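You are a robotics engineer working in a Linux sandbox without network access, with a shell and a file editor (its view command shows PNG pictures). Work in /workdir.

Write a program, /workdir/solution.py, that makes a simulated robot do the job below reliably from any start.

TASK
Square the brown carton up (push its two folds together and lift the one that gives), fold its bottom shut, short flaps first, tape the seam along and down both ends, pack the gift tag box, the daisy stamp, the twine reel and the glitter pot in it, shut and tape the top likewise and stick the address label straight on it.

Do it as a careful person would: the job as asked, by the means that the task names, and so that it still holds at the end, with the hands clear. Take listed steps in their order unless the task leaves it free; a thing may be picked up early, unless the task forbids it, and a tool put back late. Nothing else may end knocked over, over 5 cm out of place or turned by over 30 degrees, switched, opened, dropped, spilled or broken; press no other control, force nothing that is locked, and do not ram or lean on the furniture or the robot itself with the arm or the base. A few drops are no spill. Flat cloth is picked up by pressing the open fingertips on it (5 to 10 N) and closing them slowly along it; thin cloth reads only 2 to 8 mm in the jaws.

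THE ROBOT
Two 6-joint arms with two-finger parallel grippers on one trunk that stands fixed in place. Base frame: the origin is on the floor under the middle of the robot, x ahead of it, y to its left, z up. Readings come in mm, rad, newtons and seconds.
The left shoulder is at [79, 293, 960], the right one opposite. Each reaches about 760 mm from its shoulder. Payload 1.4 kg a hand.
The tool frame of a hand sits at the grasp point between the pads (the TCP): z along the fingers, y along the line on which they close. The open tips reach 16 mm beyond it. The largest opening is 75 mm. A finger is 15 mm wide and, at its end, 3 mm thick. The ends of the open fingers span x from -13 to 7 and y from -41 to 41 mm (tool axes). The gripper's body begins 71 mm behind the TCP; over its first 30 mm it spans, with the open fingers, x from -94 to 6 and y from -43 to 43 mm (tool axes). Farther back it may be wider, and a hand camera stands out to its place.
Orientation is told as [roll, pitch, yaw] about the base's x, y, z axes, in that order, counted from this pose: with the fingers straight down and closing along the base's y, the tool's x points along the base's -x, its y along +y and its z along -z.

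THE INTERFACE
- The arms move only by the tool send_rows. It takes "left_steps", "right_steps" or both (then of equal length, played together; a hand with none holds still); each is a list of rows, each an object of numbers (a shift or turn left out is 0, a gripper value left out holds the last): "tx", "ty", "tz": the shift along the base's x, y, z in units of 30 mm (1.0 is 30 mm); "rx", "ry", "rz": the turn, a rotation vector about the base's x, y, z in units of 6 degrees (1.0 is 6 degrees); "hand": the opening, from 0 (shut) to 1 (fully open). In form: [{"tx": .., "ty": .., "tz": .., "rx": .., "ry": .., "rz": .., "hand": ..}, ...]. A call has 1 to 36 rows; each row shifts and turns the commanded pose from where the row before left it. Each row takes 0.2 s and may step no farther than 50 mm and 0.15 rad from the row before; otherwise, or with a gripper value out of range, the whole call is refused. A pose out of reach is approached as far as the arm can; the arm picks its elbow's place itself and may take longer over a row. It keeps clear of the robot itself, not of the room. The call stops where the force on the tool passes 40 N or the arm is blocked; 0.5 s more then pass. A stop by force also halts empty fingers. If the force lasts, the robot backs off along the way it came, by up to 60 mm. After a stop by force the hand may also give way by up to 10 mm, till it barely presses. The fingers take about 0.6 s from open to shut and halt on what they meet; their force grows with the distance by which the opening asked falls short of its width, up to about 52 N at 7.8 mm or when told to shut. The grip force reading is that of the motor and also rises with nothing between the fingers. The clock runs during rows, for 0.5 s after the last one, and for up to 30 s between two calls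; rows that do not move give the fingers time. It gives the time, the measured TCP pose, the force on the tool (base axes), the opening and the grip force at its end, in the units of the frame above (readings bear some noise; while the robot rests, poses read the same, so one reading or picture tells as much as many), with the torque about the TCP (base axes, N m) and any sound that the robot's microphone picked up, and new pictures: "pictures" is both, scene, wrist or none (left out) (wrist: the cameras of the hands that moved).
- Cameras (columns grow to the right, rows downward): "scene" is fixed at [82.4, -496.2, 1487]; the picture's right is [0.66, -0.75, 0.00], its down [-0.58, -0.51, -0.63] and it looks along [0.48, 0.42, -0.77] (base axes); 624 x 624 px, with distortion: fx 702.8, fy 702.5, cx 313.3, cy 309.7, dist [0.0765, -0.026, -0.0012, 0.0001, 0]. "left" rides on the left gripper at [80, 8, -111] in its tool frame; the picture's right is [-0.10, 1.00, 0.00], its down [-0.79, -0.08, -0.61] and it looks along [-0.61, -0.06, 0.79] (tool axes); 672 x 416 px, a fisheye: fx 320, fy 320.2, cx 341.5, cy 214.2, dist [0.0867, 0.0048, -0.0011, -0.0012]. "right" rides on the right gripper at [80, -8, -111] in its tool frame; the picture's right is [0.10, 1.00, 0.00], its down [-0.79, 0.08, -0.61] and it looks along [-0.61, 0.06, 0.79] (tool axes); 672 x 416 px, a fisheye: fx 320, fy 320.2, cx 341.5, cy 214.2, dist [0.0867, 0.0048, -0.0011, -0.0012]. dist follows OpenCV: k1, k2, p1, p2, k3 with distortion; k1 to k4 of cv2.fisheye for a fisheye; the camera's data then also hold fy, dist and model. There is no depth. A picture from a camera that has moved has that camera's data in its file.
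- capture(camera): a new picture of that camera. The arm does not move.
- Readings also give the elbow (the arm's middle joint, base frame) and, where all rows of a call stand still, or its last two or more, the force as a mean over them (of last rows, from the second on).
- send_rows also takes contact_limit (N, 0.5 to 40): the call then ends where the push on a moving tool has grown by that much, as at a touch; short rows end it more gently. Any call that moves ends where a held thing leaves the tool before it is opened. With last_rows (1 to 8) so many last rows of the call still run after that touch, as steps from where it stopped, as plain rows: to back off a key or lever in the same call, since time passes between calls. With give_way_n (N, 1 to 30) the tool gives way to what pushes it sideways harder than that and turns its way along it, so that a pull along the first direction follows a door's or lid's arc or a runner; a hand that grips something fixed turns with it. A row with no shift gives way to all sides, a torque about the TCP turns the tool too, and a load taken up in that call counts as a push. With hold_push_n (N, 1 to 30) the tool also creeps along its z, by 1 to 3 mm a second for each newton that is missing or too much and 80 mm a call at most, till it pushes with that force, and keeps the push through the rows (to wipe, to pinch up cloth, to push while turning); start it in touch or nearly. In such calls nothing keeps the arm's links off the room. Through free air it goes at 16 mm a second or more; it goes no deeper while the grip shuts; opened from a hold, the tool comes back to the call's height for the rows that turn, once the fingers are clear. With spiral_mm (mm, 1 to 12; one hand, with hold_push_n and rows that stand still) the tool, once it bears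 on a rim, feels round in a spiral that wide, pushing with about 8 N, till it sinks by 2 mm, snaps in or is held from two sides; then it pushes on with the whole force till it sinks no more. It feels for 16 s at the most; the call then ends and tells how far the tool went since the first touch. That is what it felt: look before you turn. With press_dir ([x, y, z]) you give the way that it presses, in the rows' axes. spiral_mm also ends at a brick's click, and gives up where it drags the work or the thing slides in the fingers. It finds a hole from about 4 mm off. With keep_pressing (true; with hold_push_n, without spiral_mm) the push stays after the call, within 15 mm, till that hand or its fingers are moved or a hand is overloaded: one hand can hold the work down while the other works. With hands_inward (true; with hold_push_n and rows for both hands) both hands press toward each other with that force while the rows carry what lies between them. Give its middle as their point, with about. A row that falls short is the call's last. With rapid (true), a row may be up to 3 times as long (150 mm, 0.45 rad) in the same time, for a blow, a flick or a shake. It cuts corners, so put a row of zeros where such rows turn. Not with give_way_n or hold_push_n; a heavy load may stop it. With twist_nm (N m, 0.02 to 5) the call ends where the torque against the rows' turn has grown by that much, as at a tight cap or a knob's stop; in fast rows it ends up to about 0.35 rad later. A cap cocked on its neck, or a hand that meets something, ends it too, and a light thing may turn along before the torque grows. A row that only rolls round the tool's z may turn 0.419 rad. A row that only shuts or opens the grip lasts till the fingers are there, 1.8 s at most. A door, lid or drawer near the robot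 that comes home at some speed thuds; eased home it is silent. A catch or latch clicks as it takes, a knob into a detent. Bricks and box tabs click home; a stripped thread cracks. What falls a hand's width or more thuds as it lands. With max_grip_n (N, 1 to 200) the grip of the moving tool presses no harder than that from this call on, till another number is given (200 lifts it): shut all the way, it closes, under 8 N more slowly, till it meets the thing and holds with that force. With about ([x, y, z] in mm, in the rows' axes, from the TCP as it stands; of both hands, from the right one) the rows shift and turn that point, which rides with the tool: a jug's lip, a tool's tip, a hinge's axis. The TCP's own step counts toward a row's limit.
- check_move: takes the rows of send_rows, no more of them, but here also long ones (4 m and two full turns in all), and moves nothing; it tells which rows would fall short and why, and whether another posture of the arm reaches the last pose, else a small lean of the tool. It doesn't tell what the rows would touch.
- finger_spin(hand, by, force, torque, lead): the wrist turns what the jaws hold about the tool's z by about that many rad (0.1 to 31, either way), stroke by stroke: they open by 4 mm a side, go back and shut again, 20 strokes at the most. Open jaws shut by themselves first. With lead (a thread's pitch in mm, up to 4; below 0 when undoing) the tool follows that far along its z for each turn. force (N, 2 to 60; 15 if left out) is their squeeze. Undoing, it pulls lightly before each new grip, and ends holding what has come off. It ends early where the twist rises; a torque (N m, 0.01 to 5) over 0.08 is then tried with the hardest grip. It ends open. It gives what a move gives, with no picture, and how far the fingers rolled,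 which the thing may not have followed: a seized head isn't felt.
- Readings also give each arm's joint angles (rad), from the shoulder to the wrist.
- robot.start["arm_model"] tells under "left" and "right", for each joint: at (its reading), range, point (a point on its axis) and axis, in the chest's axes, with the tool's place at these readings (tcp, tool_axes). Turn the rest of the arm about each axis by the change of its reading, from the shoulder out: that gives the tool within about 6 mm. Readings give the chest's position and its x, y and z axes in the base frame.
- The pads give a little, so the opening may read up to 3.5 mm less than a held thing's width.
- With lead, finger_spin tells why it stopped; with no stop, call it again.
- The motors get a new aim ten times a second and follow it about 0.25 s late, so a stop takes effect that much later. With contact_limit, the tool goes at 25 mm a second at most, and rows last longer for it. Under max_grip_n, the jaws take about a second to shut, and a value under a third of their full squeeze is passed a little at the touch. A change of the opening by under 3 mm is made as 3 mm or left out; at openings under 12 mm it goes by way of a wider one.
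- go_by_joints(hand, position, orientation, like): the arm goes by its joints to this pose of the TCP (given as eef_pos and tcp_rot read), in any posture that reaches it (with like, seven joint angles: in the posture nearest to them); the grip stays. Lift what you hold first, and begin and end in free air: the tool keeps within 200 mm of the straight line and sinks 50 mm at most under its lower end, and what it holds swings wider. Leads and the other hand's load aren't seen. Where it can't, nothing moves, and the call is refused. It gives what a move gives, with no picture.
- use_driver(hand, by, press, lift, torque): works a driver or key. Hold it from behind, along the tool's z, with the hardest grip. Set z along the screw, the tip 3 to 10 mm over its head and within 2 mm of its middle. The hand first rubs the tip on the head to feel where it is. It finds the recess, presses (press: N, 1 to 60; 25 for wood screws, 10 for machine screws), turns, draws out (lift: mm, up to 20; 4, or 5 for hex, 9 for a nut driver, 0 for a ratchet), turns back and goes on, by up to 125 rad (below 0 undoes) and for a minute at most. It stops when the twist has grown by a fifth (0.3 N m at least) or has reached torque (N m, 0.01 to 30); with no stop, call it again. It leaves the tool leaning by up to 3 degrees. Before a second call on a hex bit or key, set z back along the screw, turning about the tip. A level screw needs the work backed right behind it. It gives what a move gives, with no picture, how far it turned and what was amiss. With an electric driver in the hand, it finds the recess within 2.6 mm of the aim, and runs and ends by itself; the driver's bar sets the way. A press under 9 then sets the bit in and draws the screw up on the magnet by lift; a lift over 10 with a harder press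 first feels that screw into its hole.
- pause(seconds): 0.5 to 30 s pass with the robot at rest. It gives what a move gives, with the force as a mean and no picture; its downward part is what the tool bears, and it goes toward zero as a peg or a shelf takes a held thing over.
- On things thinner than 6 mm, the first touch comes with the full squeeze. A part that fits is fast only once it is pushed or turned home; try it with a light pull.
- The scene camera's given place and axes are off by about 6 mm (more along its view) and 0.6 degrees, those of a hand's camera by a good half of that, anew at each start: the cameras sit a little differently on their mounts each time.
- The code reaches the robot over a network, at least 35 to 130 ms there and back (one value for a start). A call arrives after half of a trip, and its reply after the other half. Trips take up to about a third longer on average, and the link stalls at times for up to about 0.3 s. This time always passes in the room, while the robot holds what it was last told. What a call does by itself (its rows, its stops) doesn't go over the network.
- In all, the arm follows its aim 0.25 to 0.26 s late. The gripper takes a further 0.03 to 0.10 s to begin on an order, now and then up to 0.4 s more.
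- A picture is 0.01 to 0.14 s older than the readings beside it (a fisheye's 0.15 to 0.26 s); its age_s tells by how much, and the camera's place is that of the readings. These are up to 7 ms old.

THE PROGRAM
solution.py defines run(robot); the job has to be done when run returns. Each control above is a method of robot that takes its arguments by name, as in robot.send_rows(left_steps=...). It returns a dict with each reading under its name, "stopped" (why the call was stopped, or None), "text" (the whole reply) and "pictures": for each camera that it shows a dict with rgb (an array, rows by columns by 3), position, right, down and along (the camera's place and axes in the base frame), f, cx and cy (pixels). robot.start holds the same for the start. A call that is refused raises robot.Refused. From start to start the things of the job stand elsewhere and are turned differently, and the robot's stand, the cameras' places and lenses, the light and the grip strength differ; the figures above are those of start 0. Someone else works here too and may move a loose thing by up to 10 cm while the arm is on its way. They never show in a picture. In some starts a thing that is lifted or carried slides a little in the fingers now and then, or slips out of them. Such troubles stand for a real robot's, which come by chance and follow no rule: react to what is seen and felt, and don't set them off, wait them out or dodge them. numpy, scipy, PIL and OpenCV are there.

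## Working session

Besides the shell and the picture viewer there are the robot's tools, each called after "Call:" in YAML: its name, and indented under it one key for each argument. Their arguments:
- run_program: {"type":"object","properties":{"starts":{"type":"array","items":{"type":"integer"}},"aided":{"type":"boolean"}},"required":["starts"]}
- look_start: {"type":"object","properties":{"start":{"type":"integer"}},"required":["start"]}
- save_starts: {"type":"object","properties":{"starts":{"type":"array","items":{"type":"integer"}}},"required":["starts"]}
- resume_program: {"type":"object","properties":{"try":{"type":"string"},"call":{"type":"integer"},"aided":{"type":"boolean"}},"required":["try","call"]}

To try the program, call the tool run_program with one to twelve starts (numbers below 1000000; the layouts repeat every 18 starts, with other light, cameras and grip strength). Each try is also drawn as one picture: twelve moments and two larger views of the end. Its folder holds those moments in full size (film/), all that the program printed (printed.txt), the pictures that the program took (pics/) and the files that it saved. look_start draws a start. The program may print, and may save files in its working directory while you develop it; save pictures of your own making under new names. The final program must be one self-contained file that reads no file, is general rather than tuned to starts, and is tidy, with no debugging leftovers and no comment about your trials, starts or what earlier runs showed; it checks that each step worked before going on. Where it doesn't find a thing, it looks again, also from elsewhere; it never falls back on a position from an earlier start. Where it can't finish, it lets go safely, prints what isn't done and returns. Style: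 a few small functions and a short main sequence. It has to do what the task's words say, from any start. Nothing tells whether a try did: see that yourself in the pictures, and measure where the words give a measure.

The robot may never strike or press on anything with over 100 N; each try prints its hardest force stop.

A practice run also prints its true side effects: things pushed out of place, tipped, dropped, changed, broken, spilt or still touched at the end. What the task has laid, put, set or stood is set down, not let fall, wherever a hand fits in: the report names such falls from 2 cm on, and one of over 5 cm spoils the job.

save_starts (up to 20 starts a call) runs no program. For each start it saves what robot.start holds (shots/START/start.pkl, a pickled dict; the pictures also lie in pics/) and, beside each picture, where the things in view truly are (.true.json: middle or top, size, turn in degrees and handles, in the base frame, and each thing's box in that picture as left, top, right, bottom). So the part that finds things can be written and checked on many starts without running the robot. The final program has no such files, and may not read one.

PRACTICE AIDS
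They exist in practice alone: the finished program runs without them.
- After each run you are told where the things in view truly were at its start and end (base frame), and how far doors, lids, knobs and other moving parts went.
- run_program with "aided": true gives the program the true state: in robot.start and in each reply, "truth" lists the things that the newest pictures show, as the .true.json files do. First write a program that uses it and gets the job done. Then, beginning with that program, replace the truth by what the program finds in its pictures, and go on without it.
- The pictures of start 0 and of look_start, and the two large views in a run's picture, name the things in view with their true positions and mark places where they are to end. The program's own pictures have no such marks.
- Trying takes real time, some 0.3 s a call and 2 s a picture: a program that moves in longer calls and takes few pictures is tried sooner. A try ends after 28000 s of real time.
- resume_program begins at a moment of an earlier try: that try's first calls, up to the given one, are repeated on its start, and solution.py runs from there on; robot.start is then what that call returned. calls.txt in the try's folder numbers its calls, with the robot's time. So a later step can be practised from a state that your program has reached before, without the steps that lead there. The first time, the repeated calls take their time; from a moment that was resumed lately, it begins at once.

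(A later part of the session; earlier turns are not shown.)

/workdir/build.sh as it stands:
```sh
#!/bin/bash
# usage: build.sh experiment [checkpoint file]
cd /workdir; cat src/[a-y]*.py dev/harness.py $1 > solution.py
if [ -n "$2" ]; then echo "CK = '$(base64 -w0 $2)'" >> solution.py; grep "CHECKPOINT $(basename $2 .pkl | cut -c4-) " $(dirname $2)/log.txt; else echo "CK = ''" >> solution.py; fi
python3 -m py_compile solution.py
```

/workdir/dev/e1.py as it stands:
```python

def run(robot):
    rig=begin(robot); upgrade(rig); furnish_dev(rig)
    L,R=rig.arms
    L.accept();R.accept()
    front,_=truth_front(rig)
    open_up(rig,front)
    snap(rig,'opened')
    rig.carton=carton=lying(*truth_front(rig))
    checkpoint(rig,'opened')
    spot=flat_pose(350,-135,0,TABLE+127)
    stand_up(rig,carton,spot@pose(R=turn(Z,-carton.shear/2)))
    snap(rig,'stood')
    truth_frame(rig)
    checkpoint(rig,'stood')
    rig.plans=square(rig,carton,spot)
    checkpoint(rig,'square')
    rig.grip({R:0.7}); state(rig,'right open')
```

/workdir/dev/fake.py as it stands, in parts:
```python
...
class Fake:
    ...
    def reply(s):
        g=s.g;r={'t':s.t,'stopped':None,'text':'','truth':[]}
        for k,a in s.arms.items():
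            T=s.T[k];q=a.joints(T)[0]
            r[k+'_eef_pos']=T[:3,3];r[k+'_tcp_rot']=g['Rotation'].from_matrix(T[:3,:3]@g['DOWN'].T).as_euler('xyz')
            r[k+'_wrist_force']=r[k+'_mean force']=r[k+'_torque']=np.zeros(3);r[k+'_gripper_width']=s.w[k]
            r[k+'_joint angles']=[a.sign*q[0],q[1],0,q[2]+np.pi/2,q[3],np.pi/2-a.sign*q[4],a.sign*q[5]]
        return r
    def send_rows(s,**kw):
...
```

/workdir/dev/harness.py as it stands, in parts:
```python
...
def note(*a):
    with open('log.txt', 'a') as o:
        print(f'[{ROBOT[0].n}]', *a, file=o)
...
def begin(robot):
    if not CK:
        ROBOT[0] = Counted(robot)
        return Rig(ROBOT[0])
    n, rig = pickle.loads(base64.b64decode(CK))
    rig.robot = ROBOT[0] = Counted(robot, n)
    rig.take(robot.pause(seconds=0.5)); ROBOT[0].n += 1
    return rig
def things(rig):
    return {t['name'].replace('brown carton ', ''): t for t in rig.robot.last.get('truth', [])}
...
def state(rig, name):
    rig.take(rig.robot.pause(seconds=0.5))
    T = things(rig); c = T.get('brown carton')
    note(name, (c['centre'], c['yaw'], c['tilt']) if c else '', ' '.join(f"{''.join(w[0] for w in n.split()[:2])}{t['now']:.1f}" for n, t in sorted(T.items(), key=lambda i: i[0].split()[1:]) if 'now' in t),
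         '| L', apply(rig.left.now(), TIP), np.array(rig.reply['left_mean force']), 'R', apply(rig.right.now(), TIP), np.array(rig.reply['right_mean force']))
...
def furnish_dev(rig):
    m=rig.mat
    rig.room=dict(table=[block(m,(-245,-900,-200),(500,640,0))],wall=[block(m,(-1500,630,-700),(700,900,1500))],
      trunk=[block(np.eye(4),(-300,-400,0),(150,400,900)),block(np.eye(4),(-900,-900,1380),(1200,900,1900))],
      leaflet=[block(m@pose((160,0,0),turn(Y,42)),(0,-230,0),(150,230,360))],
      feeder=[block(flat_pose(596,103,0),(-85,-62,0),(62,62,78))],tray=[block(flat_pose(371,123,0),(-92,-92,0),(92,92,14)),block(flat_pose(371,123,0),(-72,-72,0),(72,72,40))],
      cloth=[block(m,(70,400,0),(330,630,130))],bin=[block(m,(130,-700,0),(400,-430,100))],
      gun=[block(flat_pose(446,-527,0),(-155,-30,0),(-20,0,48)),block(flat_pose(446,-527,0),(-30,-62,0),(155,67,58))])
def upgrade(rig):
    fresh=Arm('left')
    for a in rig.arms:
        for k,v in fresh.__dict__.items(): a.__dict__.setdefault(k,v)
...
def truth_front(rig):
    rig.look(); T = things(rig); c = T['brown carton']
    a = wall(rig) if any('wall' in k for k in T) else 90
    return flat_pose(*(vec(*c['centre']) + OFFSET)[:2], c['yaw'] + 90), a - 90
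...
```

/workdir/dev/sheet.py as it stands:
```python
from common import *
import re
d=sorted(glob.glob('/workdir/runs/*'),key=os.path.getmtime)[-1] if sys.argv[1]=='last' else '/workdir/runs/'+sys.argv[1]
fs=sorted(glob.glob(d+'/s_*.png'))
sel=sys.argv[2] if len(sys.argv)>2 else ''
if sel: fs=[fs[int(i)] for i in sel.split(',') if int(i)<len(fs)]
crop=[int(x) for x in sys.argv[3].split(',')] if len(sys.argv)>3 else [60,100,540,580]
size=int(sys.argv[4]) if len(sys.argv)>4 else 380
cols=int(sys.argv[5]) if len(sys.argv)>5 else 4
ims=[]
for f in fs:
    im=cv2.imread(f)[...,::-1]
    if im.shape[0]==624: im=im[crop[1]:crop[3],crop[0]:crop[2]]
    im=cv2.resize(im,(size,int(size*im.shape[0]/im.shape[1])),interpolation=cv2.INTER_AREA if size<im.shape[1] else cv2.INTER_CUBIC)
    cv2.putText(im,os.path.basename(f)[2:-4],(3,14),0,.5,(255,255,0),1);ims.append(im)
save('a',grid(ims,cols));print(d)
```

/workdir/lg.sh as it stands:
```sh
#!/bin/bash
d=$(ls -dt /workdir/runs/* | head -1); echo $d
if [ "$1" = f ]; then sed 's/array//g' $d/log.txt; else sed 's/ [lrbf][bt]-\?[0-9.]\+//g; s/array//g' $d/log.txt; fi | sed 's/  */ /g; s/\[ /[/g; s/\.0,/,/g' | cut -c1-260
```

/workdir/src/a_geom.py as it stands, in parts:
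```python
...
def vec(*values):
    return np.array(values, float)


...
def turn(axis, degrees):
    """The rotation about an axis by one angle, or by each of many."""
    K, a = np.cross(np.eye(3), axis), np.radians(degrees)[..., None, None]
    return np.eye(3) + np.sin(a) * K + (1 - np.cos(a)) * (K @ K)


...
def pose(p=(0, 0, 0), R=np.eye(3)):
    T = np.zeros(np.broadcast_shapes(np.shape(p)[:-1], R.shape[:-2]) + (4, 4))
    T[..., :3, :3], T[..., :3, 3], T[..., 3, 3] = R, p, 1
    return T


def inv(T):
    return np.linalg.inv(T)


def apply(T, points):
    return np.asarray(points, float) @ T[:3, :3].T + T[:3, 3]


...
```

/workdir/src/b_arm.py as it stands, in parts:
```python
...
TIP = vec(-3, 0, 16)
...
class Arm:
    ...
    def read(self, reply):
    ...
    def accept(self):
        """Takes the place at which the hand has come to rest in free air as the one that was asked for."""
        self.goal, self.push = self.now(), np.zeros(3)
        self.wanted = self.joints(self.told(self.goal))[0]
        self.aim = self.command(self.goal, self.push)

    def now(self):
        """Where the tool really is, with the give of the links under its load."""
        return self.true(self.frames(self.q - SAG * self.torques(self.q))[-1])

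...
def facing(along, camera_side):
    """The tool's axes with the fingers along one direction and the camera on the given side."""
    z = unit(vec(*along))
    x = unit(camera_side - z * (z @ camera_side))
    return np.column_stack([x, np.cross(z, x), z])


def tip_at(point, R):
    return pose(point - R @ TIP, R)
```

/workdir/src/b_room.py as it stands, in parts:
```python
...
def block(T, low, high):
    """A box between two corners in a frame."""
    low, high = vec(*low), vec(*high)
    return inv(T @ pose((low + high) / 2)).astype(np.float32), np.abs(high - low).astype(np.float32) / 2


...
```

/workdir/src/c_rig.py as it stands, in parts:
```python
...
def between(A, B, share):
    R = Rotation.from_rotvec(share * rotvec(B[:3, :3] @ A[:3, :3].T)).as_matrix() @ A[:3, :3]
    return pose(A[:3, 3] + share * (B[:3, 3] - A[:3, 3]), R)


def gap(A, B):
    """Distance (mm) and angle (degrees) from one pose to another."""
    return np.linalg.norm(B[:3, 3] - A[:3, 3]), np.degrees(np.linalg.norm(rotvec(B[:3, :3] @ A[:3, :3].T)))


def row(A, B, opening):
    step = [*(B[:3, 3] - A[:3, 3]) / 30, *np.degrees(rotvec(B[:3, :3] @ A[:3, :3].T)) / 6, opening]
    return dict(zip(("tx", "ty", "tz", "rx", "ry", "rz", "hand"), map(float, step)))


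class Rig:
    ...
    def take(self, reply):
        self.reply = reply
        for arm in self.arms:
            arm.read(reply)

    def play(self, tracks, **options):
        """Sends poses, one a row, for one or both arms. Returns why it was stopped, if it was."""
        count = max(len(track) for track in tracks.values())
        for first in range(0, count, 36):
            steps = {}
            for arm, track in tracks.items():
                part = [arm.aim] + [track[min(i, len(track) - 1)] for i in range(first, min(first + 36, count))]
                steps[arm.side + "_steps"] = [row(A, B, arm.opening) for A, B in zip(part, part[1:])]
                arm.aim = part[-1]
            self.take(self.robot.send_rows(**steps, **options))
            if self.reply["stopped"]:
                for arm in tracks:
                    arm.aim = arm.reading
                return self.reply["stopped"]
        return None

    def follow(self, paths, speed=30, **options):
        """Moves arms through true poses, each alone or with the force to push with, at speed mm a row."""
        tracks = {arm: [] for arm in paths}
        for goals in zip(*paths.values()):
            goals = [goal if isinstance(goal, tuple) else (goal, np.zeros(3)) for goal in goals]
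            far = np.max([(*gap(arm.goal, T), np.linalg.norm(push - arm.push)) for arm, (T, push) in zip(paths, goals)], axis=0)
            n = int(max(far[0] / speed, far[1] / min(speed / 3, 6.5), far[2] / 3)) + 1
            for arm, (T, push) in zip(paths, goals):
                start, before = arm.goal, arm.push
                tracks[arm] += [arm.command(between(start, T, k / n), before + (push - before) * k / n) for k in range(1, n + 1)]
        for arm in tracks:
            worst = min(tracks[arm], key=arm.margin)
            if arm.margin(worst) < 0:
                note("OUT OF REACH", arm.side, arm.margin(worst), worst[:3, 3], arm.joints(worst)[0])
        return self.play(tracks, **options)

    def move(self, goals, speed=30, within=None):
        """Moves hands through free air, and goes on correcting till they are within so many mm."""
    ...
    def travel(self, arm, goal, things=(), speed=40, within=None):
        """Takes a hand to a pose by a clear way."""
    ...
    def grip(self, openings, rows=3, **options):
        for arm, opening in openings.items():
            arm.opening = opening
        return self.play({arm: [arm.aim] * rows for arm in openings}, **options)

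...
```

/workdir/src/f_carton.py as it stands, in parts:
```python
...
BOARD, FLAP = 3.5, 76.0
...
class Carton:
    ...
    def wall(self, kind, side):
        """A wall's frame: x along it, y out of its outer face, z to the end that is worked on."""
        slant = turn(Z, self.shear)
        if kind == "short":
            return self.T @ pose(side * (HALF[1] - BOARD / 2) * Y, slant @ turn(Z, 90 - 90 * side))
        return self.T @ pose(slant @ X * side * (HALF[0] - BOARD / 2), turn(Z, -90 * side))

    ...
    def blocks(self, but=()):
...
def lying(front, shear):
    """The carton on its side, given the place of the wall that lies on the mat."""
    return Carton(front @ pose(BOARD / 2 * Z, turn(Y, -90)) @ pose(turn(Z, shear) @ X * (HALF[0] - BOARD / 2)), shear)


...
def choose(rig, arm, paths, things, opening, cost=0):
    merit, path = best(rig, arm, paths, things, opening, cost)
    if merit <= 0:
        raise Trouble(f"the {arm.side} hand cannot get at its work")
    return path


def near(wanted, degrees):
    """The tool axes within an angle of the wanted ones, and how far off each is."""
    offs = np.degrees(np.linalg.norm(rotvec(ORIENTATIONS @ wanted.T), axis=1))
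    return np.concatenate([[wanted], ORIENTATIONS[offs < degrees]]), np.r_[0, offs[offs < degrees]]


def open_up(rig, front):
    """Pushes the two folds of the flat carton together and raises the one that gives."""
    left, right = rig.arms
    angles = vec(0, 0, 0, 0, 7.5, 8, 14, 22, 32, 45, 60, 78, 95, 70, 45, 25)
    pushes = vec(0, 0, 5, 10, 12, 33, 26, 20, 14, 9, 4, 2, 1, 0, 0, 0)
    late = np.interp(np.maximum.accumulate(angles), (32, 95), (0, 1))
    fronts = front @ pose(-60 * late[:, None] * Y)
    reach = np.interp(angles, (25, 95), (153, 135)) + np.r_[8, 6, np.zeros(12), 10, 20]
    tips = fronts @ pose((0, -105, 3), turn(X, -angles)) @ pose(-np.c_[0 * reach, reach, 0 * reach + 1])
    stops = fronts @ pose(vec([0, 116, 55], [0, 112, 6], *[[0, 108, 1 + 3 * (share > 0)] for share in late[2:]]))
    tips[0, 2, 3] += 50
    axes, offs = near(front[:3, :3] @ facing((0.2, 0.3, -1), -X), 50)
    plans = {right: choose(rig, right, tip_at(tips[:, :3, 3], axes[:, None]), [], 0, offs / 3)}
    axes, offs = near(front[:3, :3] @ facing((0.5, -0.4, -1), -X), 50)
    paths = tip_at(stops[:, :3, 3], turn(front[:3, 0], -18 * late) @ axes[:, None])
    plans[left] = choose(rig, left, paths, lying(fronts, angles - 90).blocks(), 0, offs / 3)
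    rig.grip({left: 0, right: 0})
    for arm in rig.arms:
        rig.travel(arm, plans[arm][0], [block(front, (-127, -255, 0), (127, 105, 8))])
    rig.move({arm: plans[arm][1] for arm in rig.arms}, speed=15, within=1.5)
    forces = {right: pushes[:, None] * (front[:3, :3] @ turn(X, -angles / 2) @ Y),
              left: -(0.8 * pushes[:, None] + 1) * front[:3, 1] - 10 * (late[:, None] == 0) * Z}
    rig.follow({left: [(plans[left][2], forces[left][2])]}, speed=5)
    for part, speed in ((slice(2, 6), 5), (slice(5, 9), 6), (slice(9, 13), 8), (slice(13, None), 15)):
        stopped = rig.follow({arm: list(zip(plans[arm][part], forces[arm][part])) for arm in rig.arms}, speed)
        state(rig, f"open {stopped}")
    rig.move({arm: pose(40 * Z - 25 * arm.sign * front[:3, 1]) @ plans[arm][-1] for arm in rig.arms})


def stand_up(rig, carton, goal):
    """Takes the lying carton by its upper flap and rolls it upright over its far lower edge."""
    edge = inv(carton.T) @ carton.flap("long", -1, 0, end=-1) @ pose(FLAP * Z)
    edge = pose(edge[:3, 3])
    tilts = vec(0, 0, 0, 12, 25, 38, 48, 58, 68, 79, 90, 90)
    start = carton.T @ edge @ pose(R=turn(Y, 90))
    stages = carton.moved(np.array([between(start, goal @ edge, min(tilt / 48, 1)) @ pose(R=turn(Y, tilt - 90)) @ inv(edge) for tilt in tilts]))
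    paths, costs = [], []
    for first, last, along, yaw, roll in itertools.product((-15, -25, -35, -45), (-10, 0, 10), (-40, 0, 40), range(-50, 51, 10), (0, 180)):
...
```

```bash
cd /workdir; python3 - <<'E'
s=open('/workdir/src/c_rig.py').read()
a=s.index('    def play');b=s.index('    def follow')
s=s[:a]+'''    def play(self, tracks, **options):
        """Sends poses, one a row, for one or both arms. Returns why it was stopped, if it was."""
        rows = {arm: [] for arm in tracks}
        for poses in zip(*tracks.values()):
            n = int(np.max([gap(arm.aim, T) / vec(48, 8.3) for arm, T in zip(tracks, poses)])) + 1
            for arm, T in zip(tracks, poses):
                rows[arm] += [row(between(arm.aim, T, k / n), between(arm.aim, T, (k + 1) / n), arm.opening) for k in range(n)]
                arm.aim = T
        for first in range(0, len(rows[arm]), 36):
            self.take(self.robot.send_rows(**{arm.side + "_steps": rows[arm][first:first + 36] for arm in tracks}, **options))
            if self.reply["stopped"]:
                for arm in tracks:
                    arm.push = np.zeros(3)
                    arm.accept()
                    arm.aim = arm.reading
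                return self.reply["stopped"]
        return None

'''+s[b:]
open('/workdir/src/c_rig.py','w').write(s)
s=open('/workdir/src/f_carton.py').read()
s=s.replace("pushes = vec(0, 0, 5, 10, 12, 33, 26,","pushes = vec(0, 0, 5, 10, 12, 35, 28,").replace("- 10 * (late[:, None] == 0) * Z","- 7 * (late[:, None] == 0) * Z")
s=s.replace("((slice(2, 6), 5), (slice(5, 9), 6), (slice(9, 13), 8)","((slice(2, 5), 5), (slice(5, 9), 6), (slice(9, 13), 8)")
s=s.replace("angles = vec(0, 0, 0, 0, 7.5, 8, 14,","angles = vec(0, 0, 0, 0, 7.5, 9, 14,")
open('/workdir/src/f_carton.py','w').write(s)
E
./build.sh dev/e1.py runs/012_start16/ck_cal.pkl; cd dev; python3 fake.py | tail -1; cat > ../go.sh <<'E'
#!/bin/bash
# log of the last run, and its snapshots as one sheet
cd /workdir; d=$(ls -dt runs/*|head -1); ./lg.sh ${F:-f} | grep -v "${V:-choose}" | tail -${N:-60}; tail -3 $d/printed.txt
cd dev; python3 sheet.py last "$1" ${2:-60,100,540,580} ${3:-300} ${4:-4} >/dev/null 2>&1 || python3 -c "
import cv2,numpy as np;cv2.imwrite('/workdir/v/a.png',np.zeros((8,8,3),np.uint8))"
E
chmod +x ../go.sh
```

```text
[56] CHECKPOINT cal t 74.8
robot time 74.80000000000004 cpu 2.2762038707733154 bad 0
```

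Call:
resume_program:
  try: "runs/012_start16"
  call: 56
  aided: true

```text
start 16: the program crashed; ended at 110 s after 21 calls; force stops 0; side effects: none; picture: runs/035_start16/film.png
truly, at the start (base frame, mm): brown carton middle [425.0, -140.0, 742.0], turned -90.0 degrees; gift tag box middle [422.0, 160.0, 758.0], turned -90.0 degrees; brown carton inside top [380.0, -140.0, 818.0], turned -90.0 degrees; daisy stamp middle [338.0, 83.0, 756.0], turned -90.0 degrees; twine reel middle [338.0, 167.0, 761.0], turned -90.0 degrees; glitter pot middle [422.0, 75.0, 761.0], turned -90.0 degrees; address label middle [579.0, 105.0, 815.0], turned -90.0 degrees; brown carton left bottom flap middle [340.0, -110.0, 748.0], turned to 0.0 degrees (shut 90.0, open 0.0); brown carton front bottom flap middle [336.0, -140.0, 742.0], turned to 0.0 degrees (shut 90.0, open 0.0); picking tray middle [380.0, 125.0, 746.0], turned -90.0 degrees; brown carton left wall middle [425.0, -110.0, 748.0], turned to 2.0 degrees (shut 90.0, open 0.0); brown carton back bottom flap middle [336.0, -290.0, 751.0], turned to 0.0 degrees (shut 90.0, open 0.0); brown carton left top flap middle [510.0, -110.0, 748.0], turned to 0.0 degrees (shut 90.0, open 0.0); brown carton back wall middle [425.0, -290.0, 751.0], turned to 178.0 degrees (shut 90.0, open 0.0); brown carton front top flap middle [514.0, -140.0, 742.0], turned to 0.0 degrees (shut 90.0, open 0.0); brown carton right bottom flap middle [340.0, -320.0, 744.0], turned to -0.0 degrees (shut 90.0, open 0.0)
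truly, at the end (base frame, mm): brown carton middle [425.0, -150.0, 742.0], turned -90.0 degrees; gift tag box middle [422.0, 160.0, 758.0], turned -90.0 degrees; brown carton inside top [381.0, -150.0, 818.0], turned -90.0 degrees; daisy stamp middle [338.0, 83.0, 756.0], turned -90.0 degrees; twine reel middle [338.0, 167.0, 761.0], turned -90.0 degrees; glitter pot middle [422.0, 75.0, 761.0], turned -90.0 degrees; address label middle [579.0, 105.0, 815.0], turned -90.0 degrees; brown carton left wall middle [425.0, -120.0, 748.0], turned to 2.0 degrees (shut 90.0, open 0.0); brown carton left bottom flap middle [340.0, -120.0, 748.0], turned to 0.0 degrees (shut 90.0, open 0.0); brown carton left top flap middle [510.0, -119.0, 748.0], turned to 0.0 degrees (shut 90.0, open 0.0); brown carton front bottom flap middle [336.0, -150.0, 742.0], turned to 0.0 degrees (shut 90.0, open 0.0); blue tape gun middle [455.0, -525.0, 769.0], turned 0.0 degrees; brown carton front top flap middle [514.0, -149.0, 742.0], turned to 0.1 degrees (shut 90.0, open 0.0); brown carton right wall middle [426.0, -330.0, 744.0], turned to 2.0 degrees (shut 90.0, open 0.0); picking tray middle [380.0, 125.0, 746.0], turned -90.0 degrees; brown carton right bottom flap middle [341.0, -330.0, 744.0], turned to -0.1 degrees (shut 90.0, open 0.0)
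truly, parts that move: brown carton left bottom flap turns from 90 (shut) to 0 (open) degrees: 0 at the start, 0 to 0 on the way, 0 at the end; brown carton front bottom flap turns from 90 (shut) to 0 (open) degrees: 0 at the start, 0 to 0 on the way, 0 at the end; brown carton left wall turns from 90 (shut) to 0 (open) degrees: 2 at the start, 2 to 2 on the way, 2 at the end; brown carton back bottom flap turns from 90 (shut) to 0 (open) degrees: 0 at the start, 0 to 0.1 on the way, 0.1 at the end; brown carton left top flap turns from 90 (shut) to 0 (open) degrees: 0 at the start, 0 to 0 on the way, 0 at the end; brown carton back wall turns from 90 (shut) to 0 (open) degrees: 178 at the start, 178 to 178 on the way, 178 at the end; brown carton front top flap turns from 90 (shut) to 0 (open) degrees: 0 at the start, 0 to 0.1 on the way, 0.1 at the end; brown carton right bottom flap turns from 90 (shut) to 0 (open) degrees: -0 at the start, -0.1 to -0 on the way, -0.1 at the end
Traceback (most recent call last):
  File "solution.py", line 1036, in run
    stand_up(rig,carton,spot@pose(R=turn(Z,-carton.shear/2)))
    ~~~~~~~~^^^^^^^^^^^^^^^^^^^^^^^^^^^^^^^^^^^^^^^^^^^^^^^^^
  File "solution.py", line 820, in stand_up
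    raise Trouble("no hand can stand the carton up")
job.Trouble: no hand can stand the carton up
```

```bash
/workdir/go.sh
```

```text
/workdir/runs/035_start16
[68] open None ([425, -138, 745.0], -90, 2) rb-0.0 lb0.0 bb0.0 rt-0.0 lt0.0 rw2.0 lw2.0 bw178.0 | L [415. -31.6 744.3] [-1.8 14.4 11.9] R [417.1 -396. 755.7] [0.6 -13.2 -1.7]
[70] open stopped in row 10 (right hand): the arm was blocked; the commanded pose is now the measured one ([425, -142, 742.0], -90, 0) rb-0.1 lb0.0 bb0.1 rt0.0 lt0.0 bt0.1 rw2.0 lw2.0 bw178.0 | L [412.9 -35.5 747.1] [-0.7 1.1 1.3] R [417.8 -386.1 760.2] [-0.1 
[72] open None ([425, -150, 742.0], -90, 0) lb0.0 fb0.0 bb0.1 rb-0.1 lt0.0 ft0.1 lw2.0 bw178.0 rw2.0 | L [412.8 -110.3 754.5] [-2.3 2.1 2.4] R [406.9 -277.1 877.5] [3.5 -1.6 0.2]
[74] open None ([425, -150, 742.0], -90, 0) lb0.0 fb0.0 rb-0.1 lt0.0 ft0.1 lw2.0 rw2.0 bw178.0 | L [413.6 -110. 753.5] [-2.2 2. 2. ] R [407.5 -447.6 818.3] [-3.2 2.8 0.5]
[76] opened ([425, -150, 742.0], -90, 0) lb0 fb0 rb-0 lt0 ft0 lw2 rw2 | L [416. -77.8 785.3] [3. -3.2 -3.6] R [406.9 -472.9 857.5] [-4.1 3.9 -0.3]
[77] CHECKPOINT opened t 109.2
  File "solution.py", line 820, in stand_up
    raise Trouble("no hand can stand the carton up")
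job.Trouble: no hand can stand the carton up
```

View /workdir/v/a.png

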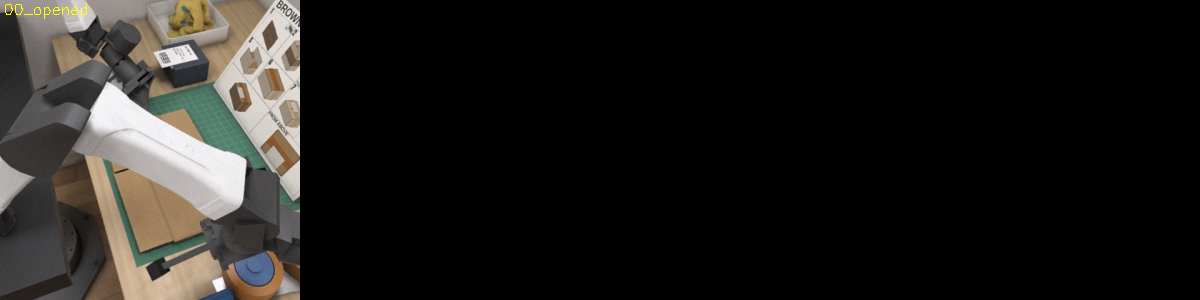

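```bash
cd /workdir; cat > dev/e2.py <<'E'

def run(robot):
    rig=begin(robot); upgrade(rig); furnish_dev(rig)
    L,R=rig.arms
    L.accept();R.accept()
    rig.grip({L:0,R:0})
    first=True
    A,B=facing((0.4,-0.5,-1),-X),facing((0.2,0.5,-1),-X)
    for zl,zr,RL,RR in ((1,4,A,B),(1,7,A,B),(1,9,A,B),(1,11,A,B),(3,8,A,B),(5,8,A,B),(7,8,A,B),
                        (1,3,A,facing((0.2,0,-1),Y)),(1,3,facing((0.5,0,-1),-Y),facing((0.2,0,-1),Y)),(1,3,A,facing((0.2,-0.15,-1),Y))):
        front,_=truth_front(rig); P=lambda *p: apply(front,p)
        flat=[block(front,(-127,-255,0),(127,105,8))]
        yl=112+8*(RL[1,0]<-0.5); yr=-264-8*(RR[1,0]>0.5)
        rig.travel(L,tip_at(P(0,yl+4,40),RL),flat); rig.travel(R,tip_at(P(0,yr-4,40),RR),flat)
        rig.move({L:tip_at(P(0,yl+3,zl+1),RL),R:tip_at(P(0,yr-3,zr+1),RR)},speed=10,within=1)
        TL,TR=tip_at(P(0,yl-4,zl),RL),tip_at(P(0,yr+6,zr),RR)
        y=front[:3,1]; down=-5*Z*(zl<2)
        rig.follow({L:[(TL,-2*y+down),(TL,-7*y+down)],R:[(TR,2*y),(TR,7*y)]},speed=3)
        at=apply(inv(front),[apply(a.now(),TIP) for a in rig.arms])
        out=[]
        for F in (8,11,14,17,20,23,26,29):
            st=rig.follow({L:[(TL,-F*y+down)],R:[(pose(9*Z)@TR,F*y)]},speed=4)
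            out.append((round(float(-R.force@y)),wall(rig),things(rig)['brown carton']['centre'][2]))
            if st or wall(rig)>2.8: break
        note(zl,zr,at[:,1:].ravel(),out[-3:],st)
        rig.follow({L:[(TL,-3*y)],R:[(TR,3*y)]},speed=4)
        rig.move({L:tip_at(P(0,yl+8,40),RL),R:tip_at(P(0,yr-8,40),RR)},speed=15)
        if wall(rig)>2.05:
            rig.follow({R:[tip_at(P(0,-170,40),RR),tip_at(P(0,-170,14),RR),(tip_at(P(0,-170,11),RR),-10*Z),tip_at(P(0,-170,40),RR)]},speed=15); R.accept()
            note('pressed',wall(rig))
E
./build.sh dev/e2.py runs/012_start16/ck_cal.pkl
```

```text
[56] CHECKPOINT cal t 74.8
```

Call:
resume_program:
  try: "runs/012_start16"
  call: 56
  aided: true

```text
start 16: the program ran to its end; ended at 284 s after 173 calls; force stops 0; side effects: none; picture: runs/036_start16/film.png
truly, at the start (base frame, mm): brown carton middle [425.0, -140.0, 742.0], turned -90.0 degrees; gift tag box middle [422.0, 160.0, 758.0], turned -90.0 degrees; brown carton inside top [380.0, -140.0, 818.0], turned -90.0 degrees; daisy stamp middle [338.0, 83.0, 756.0], turned -90.0 degrees; twine reel middle [338.0, 167.0, 761.0], turned -90.0 degrees; glitter pot middle [422.0, 75.0, 761.0], turned -90.0 degrees; address label middle [579.0, 105.0, 815.0], turned -90.0 degrees; brown carton left bottom flap middle [340.0, -110.0, 748.0], turned to 0.0 degrees (shut 90.0, open 0.0); brown carton front bottom flap middle [336.0, -140.0, 742.0], turned to 0.0 degrees (shut 90.0, open 0.0); picking tray middle [380.0, 125.0, 746.0], turned -90.0 degrees; brown carton left wall middle [425.0, -110.0, 748.0], turned to 2.0 degrees (shut 90.0, open 0.0); brown carton back bottom flap middle [336.0, -290.0, 751.0],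 turned to 0.0 degrees (shut 90.0, open 0.0); brown carton left top flap middle [510.0, -110.0, 748.0], turned to 0.0 degrees (shut 90.0, open 0.0); brown carton back wall middle [425.0, -290.0, 751.0], turned to 178.0 degrees (shut 90.0, open 0.0); brown carton front top flap middle [514.0, -140.0, 742.0], turned to 0.0 degrees (shut 90.0, open 0.0); brown carton right bottom flap middle [340.0, -320.0, 744.0], turned to -0.0 degrees (shut 90.0, open 0.0)
truly, at the end (base frame, mm): brown carton middle [415.0, -112.0, 742.0], turned -89.0 degrees; gift tag box middle [422.0, 160.0, 758.0], turned -90.0 degrees; brown carton inside top [370.0, -113.0, 818.0], turned -89.0 degrees; daisy stamp middle [338.0, 83.0, 756.0], turned -90.0 degrees; twine reel middle [338.0, 167.0, 761.0], turned -90.0 degrees; glitter pot middle [421.0, 79.0, 761.0], turned -90.0 degrees; address label middle [579.0, 105.0, 815.0], turned -90.0 degrees; brown carton left wall middle [414.0, -82.0, 748.0], turned to 2.0 degrees (shut 90.0, open 0.0); brown carton right wall middle [419.0, -292.0, 744.0], turned to 2.0 degrees (shut 90.0, open 0.0); brown carton left bottom flap middle [329.0, -83.0, 748.0], turned to 0.0 degrees (shut 90.0, open 0.0); picking tray middle [380.0, 125.0, 746.0], turned -90.0 degrees; brown carton back wall middle [418.0, -262.0, 751.0], turned to 178.0 degrees (shut 90.0, open 0.0); brown carton left top flap middle [499.0, -80.0, 748.0], turned to 0.0 degrees (shut 90.0, open 0.0); brown carton right top flap middle [504.0, -290.0, 744.0], turned to 0.0 degrees (shut 90.0, open 0.0); brown carton right bottom flap middle [334.0, -294.0, 744.0], turned to 0.1 degrees (shut 90.0, open 0.0); blue tape gun middle [456.0, -526.0, 769.0], turned 0.0 degrees
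truly, parts that move: brown carton left bottom flap turns from 90 (shut) to 0 (open) degrees: 0 at the start, 0 to 0 on the way, 0 at the end; brown carton front bottom flap turns from 90 (shut) to 0 (open) degrees: 0 at the start, 0 to 0.1 on the way, 0.1 at the end; brown carton left wall turns from 90 (shut) to 0 (open) degrees: 2 at the start, 2 to 6.5 on the way, 2 at the end; brown carton back bottom flap turns from 90 (shut) to 0 (open) degrees: 0 at the start, 0 to 0 on the way, 0 at the end; brown carton left top flap turns from 90 (shut) to 0 (open) degrees: 0 at the start, 0 to 0 on the way, 0 at the end; brown carton back wall turns from 90 (shut) to 0 (open) degrees: 178 at the start, 173.5 to 178 on the way, 178 at the end; brown carton front top flap turns from 90 (shut) to 0 (open) degrees: 0 at the start, 0 to 0 on the way, 0 at the end; brown carton right bottom flap turns from 90 (shut) to 0 (open) degrees: -0 at the start, -0 to 0.1 on the way, 0.1 at the end
```

```bash
/workdir/go.sh
```

```text
/workdir/runs/036_start16
[74] 1 4 [112.5 3.2 -251.3 5.1] [(24, 2, 746.0), (25, 2, 746.0), (30, 2, 746.0)] None
[92] 1 7 [112.7 3. -251.4 7.2] [(21, 2, 746.0), (27, 2, 746.0), (27, 2, 746.0)] None
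[105] 1 9 [113.4 2.4 -251.6 9.9] [(8, 2, 744.0), (11, 2, 744.0), (12, 6, 742.0)] None
[123] 1 11 [112.3 2.5 -251.2 13.2] [(-2, 2, 742.0), (1, 2, 742.0), (1, 2, 742.0)] None
[141] 3 8 [107. 8. -257.5 7.5] [(0, 2, 742.0), (1, 2, 742.0), (-2, 2, 742.0)] None
[157] 5 8 [106.6 7. -257.9 5.3] [(4, 2, 742.0), (0, 2, 742.0), (0, 2, 742.0)] None
[175] 7 8 [72.9 30.7 -221. 16.5] [(0, 2, 742.0), (1, 2, 742.0), (-1, 2, 742.0)] None
[193] 1 3 [112.1 2.7 -259.4 1.7] [(24, 2, 745.0), (27, 2, 745.0), (27, 2, 746.0)] None
[196] OUT OF REACH left -0.1825443821502133 [399.1 -3.9 799.3] [-0.8 0.5 0.4 0.2 0.3 -2.2]
[198] OUT OF REACH left -0.18460967649463056 [398.5 -4.4 754.5] [-0.8 0.7 0.5 0.1 0.3 -2.2]
[199] OUT OF REACH left -0.18460967649463011 [398.5 -4.4 754.5] [-0.8 0.7 0.5 0.1 0.3 -2.2]
[200] OUT OF REACH left -0.184609676494631 [398.5 -4.4 754.5] [-0.8 0.7 0.5 0.1 0.3 -2.2]
[201] OUT OF REACH left -0.18460967649463056 [398.7 -4.6 754.7] [-0.8 0.7 0.5 0.1 0.3 -2.2]
[202] OUT OF REACH left -0.1895166734336704 [388.1 -49.2 759.7] [-0.8 0.7 0.4 0. 0.2 -2.2]
[203] OUT OF REACH left -0.18976583453939 [388.6 -56.5 764.2] [-0.8 0.7 0.4 0. 0.2 -2.2]
[204] OUT OF REACH left -0.1905133178565488 [389.5 -78. 778.8] [-0.8 0.7 0.4 -0. 0.1 -2.3]
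[205] OUT OF REACH left -0.19126080117370758 [389.1 -98.8 794.6] [-0.8 0.7 0.4 -0.1 0.1 -2.3]
[206] OUT OF REACH left -0.19200828449086638 [387.4 -118.8 811.6] [-0.9 0.7 0.4 -0.2 0. -2.3]
[207] OUT OF REACH left -0.1927557678080256 [384.5 -137.8 829.7] [-0.9 0.7 0.4 -0.2 -0. -2.3]
[208] OUT OF REACH left -0.19350325112518396 [380.3 -155.7 848.7] [-0.9 0.7 0.4 -0.3 -0.1 -2.3]
[209] OUT OF REACH left -0.19425073444234275 [374.8 -172.4 868.5] [-0.9 0.7 0.3 -0.3 -0.1 -2.3]
[210] OUT OF REACH left -0.19499821775950155 [368.1 -187.8 888.9] [-0.9 0.6 0.3 -0.4 -0.1 -2.3]
[211] 1 3 [126.4 31.9 -276.1 13.3] [(2, 2, 742.0), (2, 2, 742.0), (0, 2, 742.0)] None
[211] OUT OF REACH left -0.19840736100863365 [405.6 -37.7 769.9] [-0.8 0.7 0.4 0. 0.2 -2.3]
[212] OUT OF REACH left -0.17846589314459793 [402. -21.2 781. ] [-0.8 0.6 0.4 0.1 0.2 -2.2]
[227] 1 3 [113.2 2.5 -259.4 2.2] [(18, 2, 745.0), (21, 2, 745.0), (22, 6.5, 742.0)] None
```

```bash
cd /workdir; python3 - <<'E'
s=open('/workdir/src/f_carton.py').read()
a=s.index('def open_up');b=s.index('def stand_up')
s=s[:a]+'''def open_up(rig, front):
    """Pushes the two folds of the flat carton together and raises the one that gives."""
    left, right = rig.arms
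    angles = vec(2, 2, 2, 2, 4, 12, 24, 35, 48, 62, 78, 95, 70, 45, 25)
    pushes = vec(0, 0, 4, 12, 24, 25, 24, 18, 11, 6, 3, 2, 0, 0, 0)
    late = np.interp(np.maximum.accumulate(angles), (35, 95), (0, 1))
    fronts = front @ pose(-60 * late[:, None] * Y)
    folds = (fronts @ pose((0, -105, BOARD), turn(X, -angles)) @ pose(-153.5 * Y))[:, :3, 3]
    tips = folds - np.r_[16, 14, np.full(11, 8), 20, 35][:, None] * front[:3, 1] + np.r_[45, np.interp(angles[1:], (2, 60), (-6, -10))][:, None] * Z
    stops = (fronts @ pose(vec([0, 118, 55], [0, 115, 5], *[[0, 109, 1 + 2 * (share > 0)] for share in late[2:]])))[:, :3, 3]
    leans = np.arange(-20, 61, 5.0)
    axes = front[:3, :3] @ turn(Y, -leans) @ facing((0, -0.17, -1), Y)
    plans = {right: choose(rig, right, tip_at(tips, axes[:, None]), [], 0, np.abs(leans) / 5)}
    axes, offs = near(front[:3, :3] @ facing((0.4, -0.45, -1), -X), 50)
    paths = tip_at(stops, turn(front[:3, 0], -18 * late) @ axes[:, None])
    plans[left] = choose(rig, left, paths, lying(fronts, angles - 90).blocks(), 0, offs / 3)
    rig.grip({left: 0, right: 0})
    for arm in rig.arms:
        rig.travel(arm, plans[arm][0], [block(front, (-127, -255, 0), (127, 105, 8))])
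    rig.move({arm: plans[arm][1] for arm in rig.arms}, speed=15, within=1.5)
    forces = {right: pushes[:, None] * (front[:3, :3] @ turn(X, -angles / 3) @ Y),
              left: -(0.9 * pushes[:, None] + 1) * front[:3, 1] - 7 * (late[:, None] == 0) * Z}
    rig.follow({left: [(plans[left][2], forces[left][2])]}, speed=5)
    for part, speed in ((slice(2, 5), 4), (slice(5, 8), 4), (slice(8, 12), 8), (slice(12, None), 15)):
        stopped = rig.follow({arm: list(zip(plans[arm][part], forces[arm][part])) for arm in rig.arms}, speed)
        state(rig, f"open {stopped}")
    rig.move({arm: pose(40 * Z - 25 * arm.sign * front[:3, 1]) @ plans[arm][-1] for arm in rig.arms})


'''+s[b:]
open('/workdir/src/f_carton.py','w').write(s)
E
./build.sh dev/e1.py runs/012_start16/ck_cal.pkl; cd dev; python3 fake.py
```

```text
[56] CHECKPOINT cal t 74.8
choose right 12 of 17 mark 0.5 along [  0.  -16.8 -98.6] cam [  0.   98.6 -16.8]
choose left 8 of 238 mark 1.9 along [ 34.3 -38.6 -85.7] cam [-93.9 -14.1 -31.2]
choose left 12 of 792 mark 4.0 along [ 52.7 -76.6 -36.9] cam [ 62.8  64.3 -43.9]
choose right 6 of 792 mark 1.1 along [ 69.6 -17.4 -69.6] cam [-12.3 -98.5  12.3]
choose left 9 of 162 mark 5.6 along [ 37.7 -37.4 -84.7] cam [-82.9  27.2 -48.9]
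choose right 12 of 162 mark 5.8 along [ 39.3   3.3 -91.9] cam [-82.2  46.2 -33.5]
robot time 79.00000000000004 cpu 2.366128444671631 bad 0
```

Call:
resume_program:
  try: "runs/012_start16"
  call: 56
  aided: true

```text
start 16: the program ran to its end; ended at 162 s after 46 calls; force stops 1, the hardest at 40 N; side effects: carton left bottom is still touched; picture: runs/037_start16/film.png
truly, at the start (base frame, mm): brown carton middle [425.0, -140.0, 742.0], turned -90.0 degrees; gift tag box middle [422.0, 160.0, 758.0], turned -90.0 degrees; brown carton inside top [380.0, -140.0, 818.0], turned -90.0 degrees; daisy stamp middle [338.0, 83.0, 756.0], turned -90.0 degrees; twine reel middle [338.0, 167.0, 761.0], turned -90.0 degrees; glitter pot middle [422.0, 75.0, 761.0], turned -90.0 degrees; address label middle [579.0, 105.0, 815.0], turned -90.0 degrees; brown carton left bottom flap middle [340.0, -110.0, 748.0], turned to 0.0 degrees (shut 90.0, open 0.0); brown carton front bottom flap middle [336.0, -140.0, 742.0], turned to 0.0 degrees (shut 90.0, open 0.0); picking tray middle [380.0, 125.0, 746.0], turned -90.0 degrees; brown carton left wall middle [425.0, -110.0, 748.0], turned to 2.0 degrees (shut 90.0, open 0.0); brown carton back bottom flap middle [336.0, -290.0, 751.0], turned to 0.0 degrees (shut 90.0, open 0.0); brown carton left top flap middle [510.0, -110.0, 748.0], turned to 0.0 degrees (shut 90.0, open 0.0); brown carton back wall middle [425.0, -290.0, 751.0], turned to 178.0 degrees (shut 90.0, open 0.0); brown carton front top flap middle [514.0, -140.0, 742.0], turned to 0.0 degrees (shut 90.0, open 0.0); brown carton right bottom flap middle [340.0, -320.0, 744.0], turned to -0.0 degrees (shut 90.0, open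 0.0)
truly, at the end (base frame, mm): brown carton middle [297.0, -137.0, 875.0], turned -82.0 degrees; gift tag box middle [422.0, 160.0, 758.0], turned -90.0 degrees; brown carton inside top [374.0, -123.0, 918.0], turned -82.0 degrees; daisy stamp middle [338.0, 83.0, 756.0], turned -90.0 degrees; twine reel middle [338.0, 167.0, 761.0], turned -90.0 degrees; glitter pot middle [422.0, 75.0, 761.0], turned -90.0 degrees; address label middle [579.0, 105.0, 815.0], turned -90.0 degrees; brown carton left bottom flap middle [361.0, -21.0, 951.0], turned to -7.7 degrees (shut 90.0, open 0.0); brown carton right bottom flap middle [390.0, -238.0, 966.0], turned to -1.3 degrees (shut 90.0, open 0.0); brown carton right wall middle [388.0, -243.0, 881.0], turned to 81.5 degrees (shut 90.0, open 0.0); brown carton left wall middle [360.0, -32.0, 867.0], turned to 81.5 degrees (shut 90.0, open 0.0); brown carton front bottom flap middle [299.0, -130.0, 964.0], turned to 0.1 degrees (shut 90.0, open 0.0); brown carton back bottom flap middle [457.0, -131.0, 961.0], turned to -6.7 degrees (shut 90.0, open 0.0); brown carton right top flap middle [387.0, -248.0, 796.0], turned to 0.9 degrees (shut 90.0, open 0.0); brown carton back wall middle [451.0, -138.0, 873.0], turned to 98.5 degrees (shut 90.0, open 0.0); brown carton left top flap middle [358.0, -37.0, 782.0], turned to -1.3 degrees (shut 90.0, open 0.0)
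truly, parts that move: brown carton left bottom flap turns from 90 (shut) to 0 (open) degrees: 0 at the start, -10.9 to 0 on the way, -7.7 at the end; brown carton front bottom flap turns from 90 (shut) to 0 (open) degrees: 0 at the start, 0 to 0.1 on the way, 0.1 at the end; brown carton left wall turns from 90 (shut) to 0 (open) degrees: 2 at the start, 2 to 135 on the way, 81.5 at the end; brown carton back bottom flap turns from 90 (shut) to 0 (open) degrees: 0 at the start, -21.2 to 0 on the way, -6.7 at the end; brown carton left top flap turns from 90 (shut) to 0 (open) degrees: 0 at the start, -1.5 to 0 on the way, -1.3 at the end; brown carton back wall turns from 90 (shut) to 0 (open) degrees: 178 at the start, 45 to 178 on the way, 98.5 at the end; brown carton front top flap turns from 90 (shut) to 0 (open) degrees: 0 at the start, 0 to 2.6 on the way, 1.4 at the end; brown carton right bottom flap turns from 90 (shut) to 0 (open) degrees: -0 at the start, -14.2 to -0 on the way, -1.3 at the end
```

```bash
/workdir/go.sh
```

```text
/workdir/runs/037_start16
[65] open None ([425, -135, 742.0], -90, 0) rb-0.0 lb0.0 bb0.0 lt0.0 rt-0.0 rw3.1 lw3.1 bw176.9 | L [416.2 -27.9 742.3] [-1.6 27.2 12.1] R [414.7 -403.4 746.1] [0.1 -24.2 -0.8]
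[67] open None ([429, -136, 742.0], -88, 0) lb0.0 rb-0.0 bb0.0 fb0.0 lt0.0 rt-0.0 lw42.0 rw42.0 bw138.1 | L [415.3 -28.6 742.2] [-2.5 20.9 12.1] R [428.9 -366.7 838.3] [-1. -14.9 6.6]
[69] open stopped in row 16 (left hand): the force on the tool passed its limit at 40 N (the readings are from after the stop); the commanded pose is now the measured one ([432, -187, 744.0], -89, 1) lb0.0 rb-0.0 bb0.0 fb0.0 lt0.0 rt-0.0 lw87.4 rw87.4 bw92.6 |
[71] open None ([428, -201, 742.0], -91, 0) lb0.0 rb-0.0 fb0.0 lt0.0 rt-0.0 lw34.0 rw34.0 bw146.0 | L [416.3 -93.4 745.6] [-1.3 2.3 2.5] R [412.5 -477.7 797.7] [-2.3 2.5 1.3]
[73] opened ([428, -202, 742.0], -91, 0) lb0 fb0 lt0 rt-0 ft0 lw34 rw34 bw146 | L [414.9 -69. 781.3] [1.8 -2.2 -1.1] R [412.1 -502.4 836.3] [2.7 -2. -2.8]
[74] CHECKPOINT opened t 109.8
[80] pinched ([442, -184, 784.0], -92, 21) bb-21 rb0 fb0 lb-0 bt-1 rt1 bw178 rw2 lw2 | L [343.6 -308.6 850.1] [1.1 -2.8 -1.7] R [258.4 -424. 1019.2] [0.4 -0.2 -1.3]
[82] half ([242, -100, 848.0], -63, 60) bb-13 fb0 lb-0 bt-1 rt1 ft3 bw171 rw9 lw9 | L [275.4 -219.6 958.8] [1.7 -6.1 0.9] R [258.4 -424. 1019.2] [0.1 -0.2 -0.8]
[84] up ([294, -83, 873.0], -62, 97) bb-4 rb0 fb0 lb-0 bt0 rt1 bw156 rw24 lw24 | L [409.3 -147.1 967.5] [-0.9 1.1 5.3] R [258.4 -424. 1019.2] [0.2 -0.8 -1.3]
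[88] stood ([278, -98, 866.0], -60, 90) bb-7 rb0 fb0 lb-0 bt0 rt1 bw154 rw26 lw26 | L [420.5 -141.3 1015.9] [-8. 7.5 -5.1] R [258.8 -424.1 1019.7] [0.3 -0.4 -1.5]
[89] carton [332.6 -142.9 866. ] 30.0 -64.0
[89] CHECKPOINT stood t 138.3
[96] both ([276, -102, 870.0], -61, 93) rb-14 lb-8 fb0 bb-7 rt1 lt-1 rw27 lw27 bw153 | L [286.3 -44.2 949.1] [-1.7 1.6 0.2] R [389.9 -251. 951.2] [0.8 0.2 2.3]
[98] over ([282, -168, 887.0], -112, 91) rb-10 lb-11 fb0 bb-7 rt1 lt-1 rw135 lw135 bw45 | L [384.4 -30.7 964.9] [-9.3 5.3 -3.8] R [321.6 -236.8 966.4] [5.2 0.6 0.5]
[100] square ([281, -137, 872.0], -91, 91) rb-13 lb-11 fb0 bb-7 rt1 lt-1 rw90 lw90 bw90 | L [352.4 -21.3 950.1] [4. -6.3 3.3] R [362.3 -250.4 953.3] [1.1 -0.8 2.3]
[100] CHECKPOINT square t 159.2
[102] right open ([297, -137, 875.0], -82, 91) lb-7.7 rb-1.3 fb0.1 bb-6.7 rt0.9 lt-1.3 rw81.5 lw81.5 bw98.5 | L [352.6 -19.9 948.7] [4.3 -3.7 1.4] R [361.7 -250.2 952.3] [-0.4 -0.4 0.8]
```

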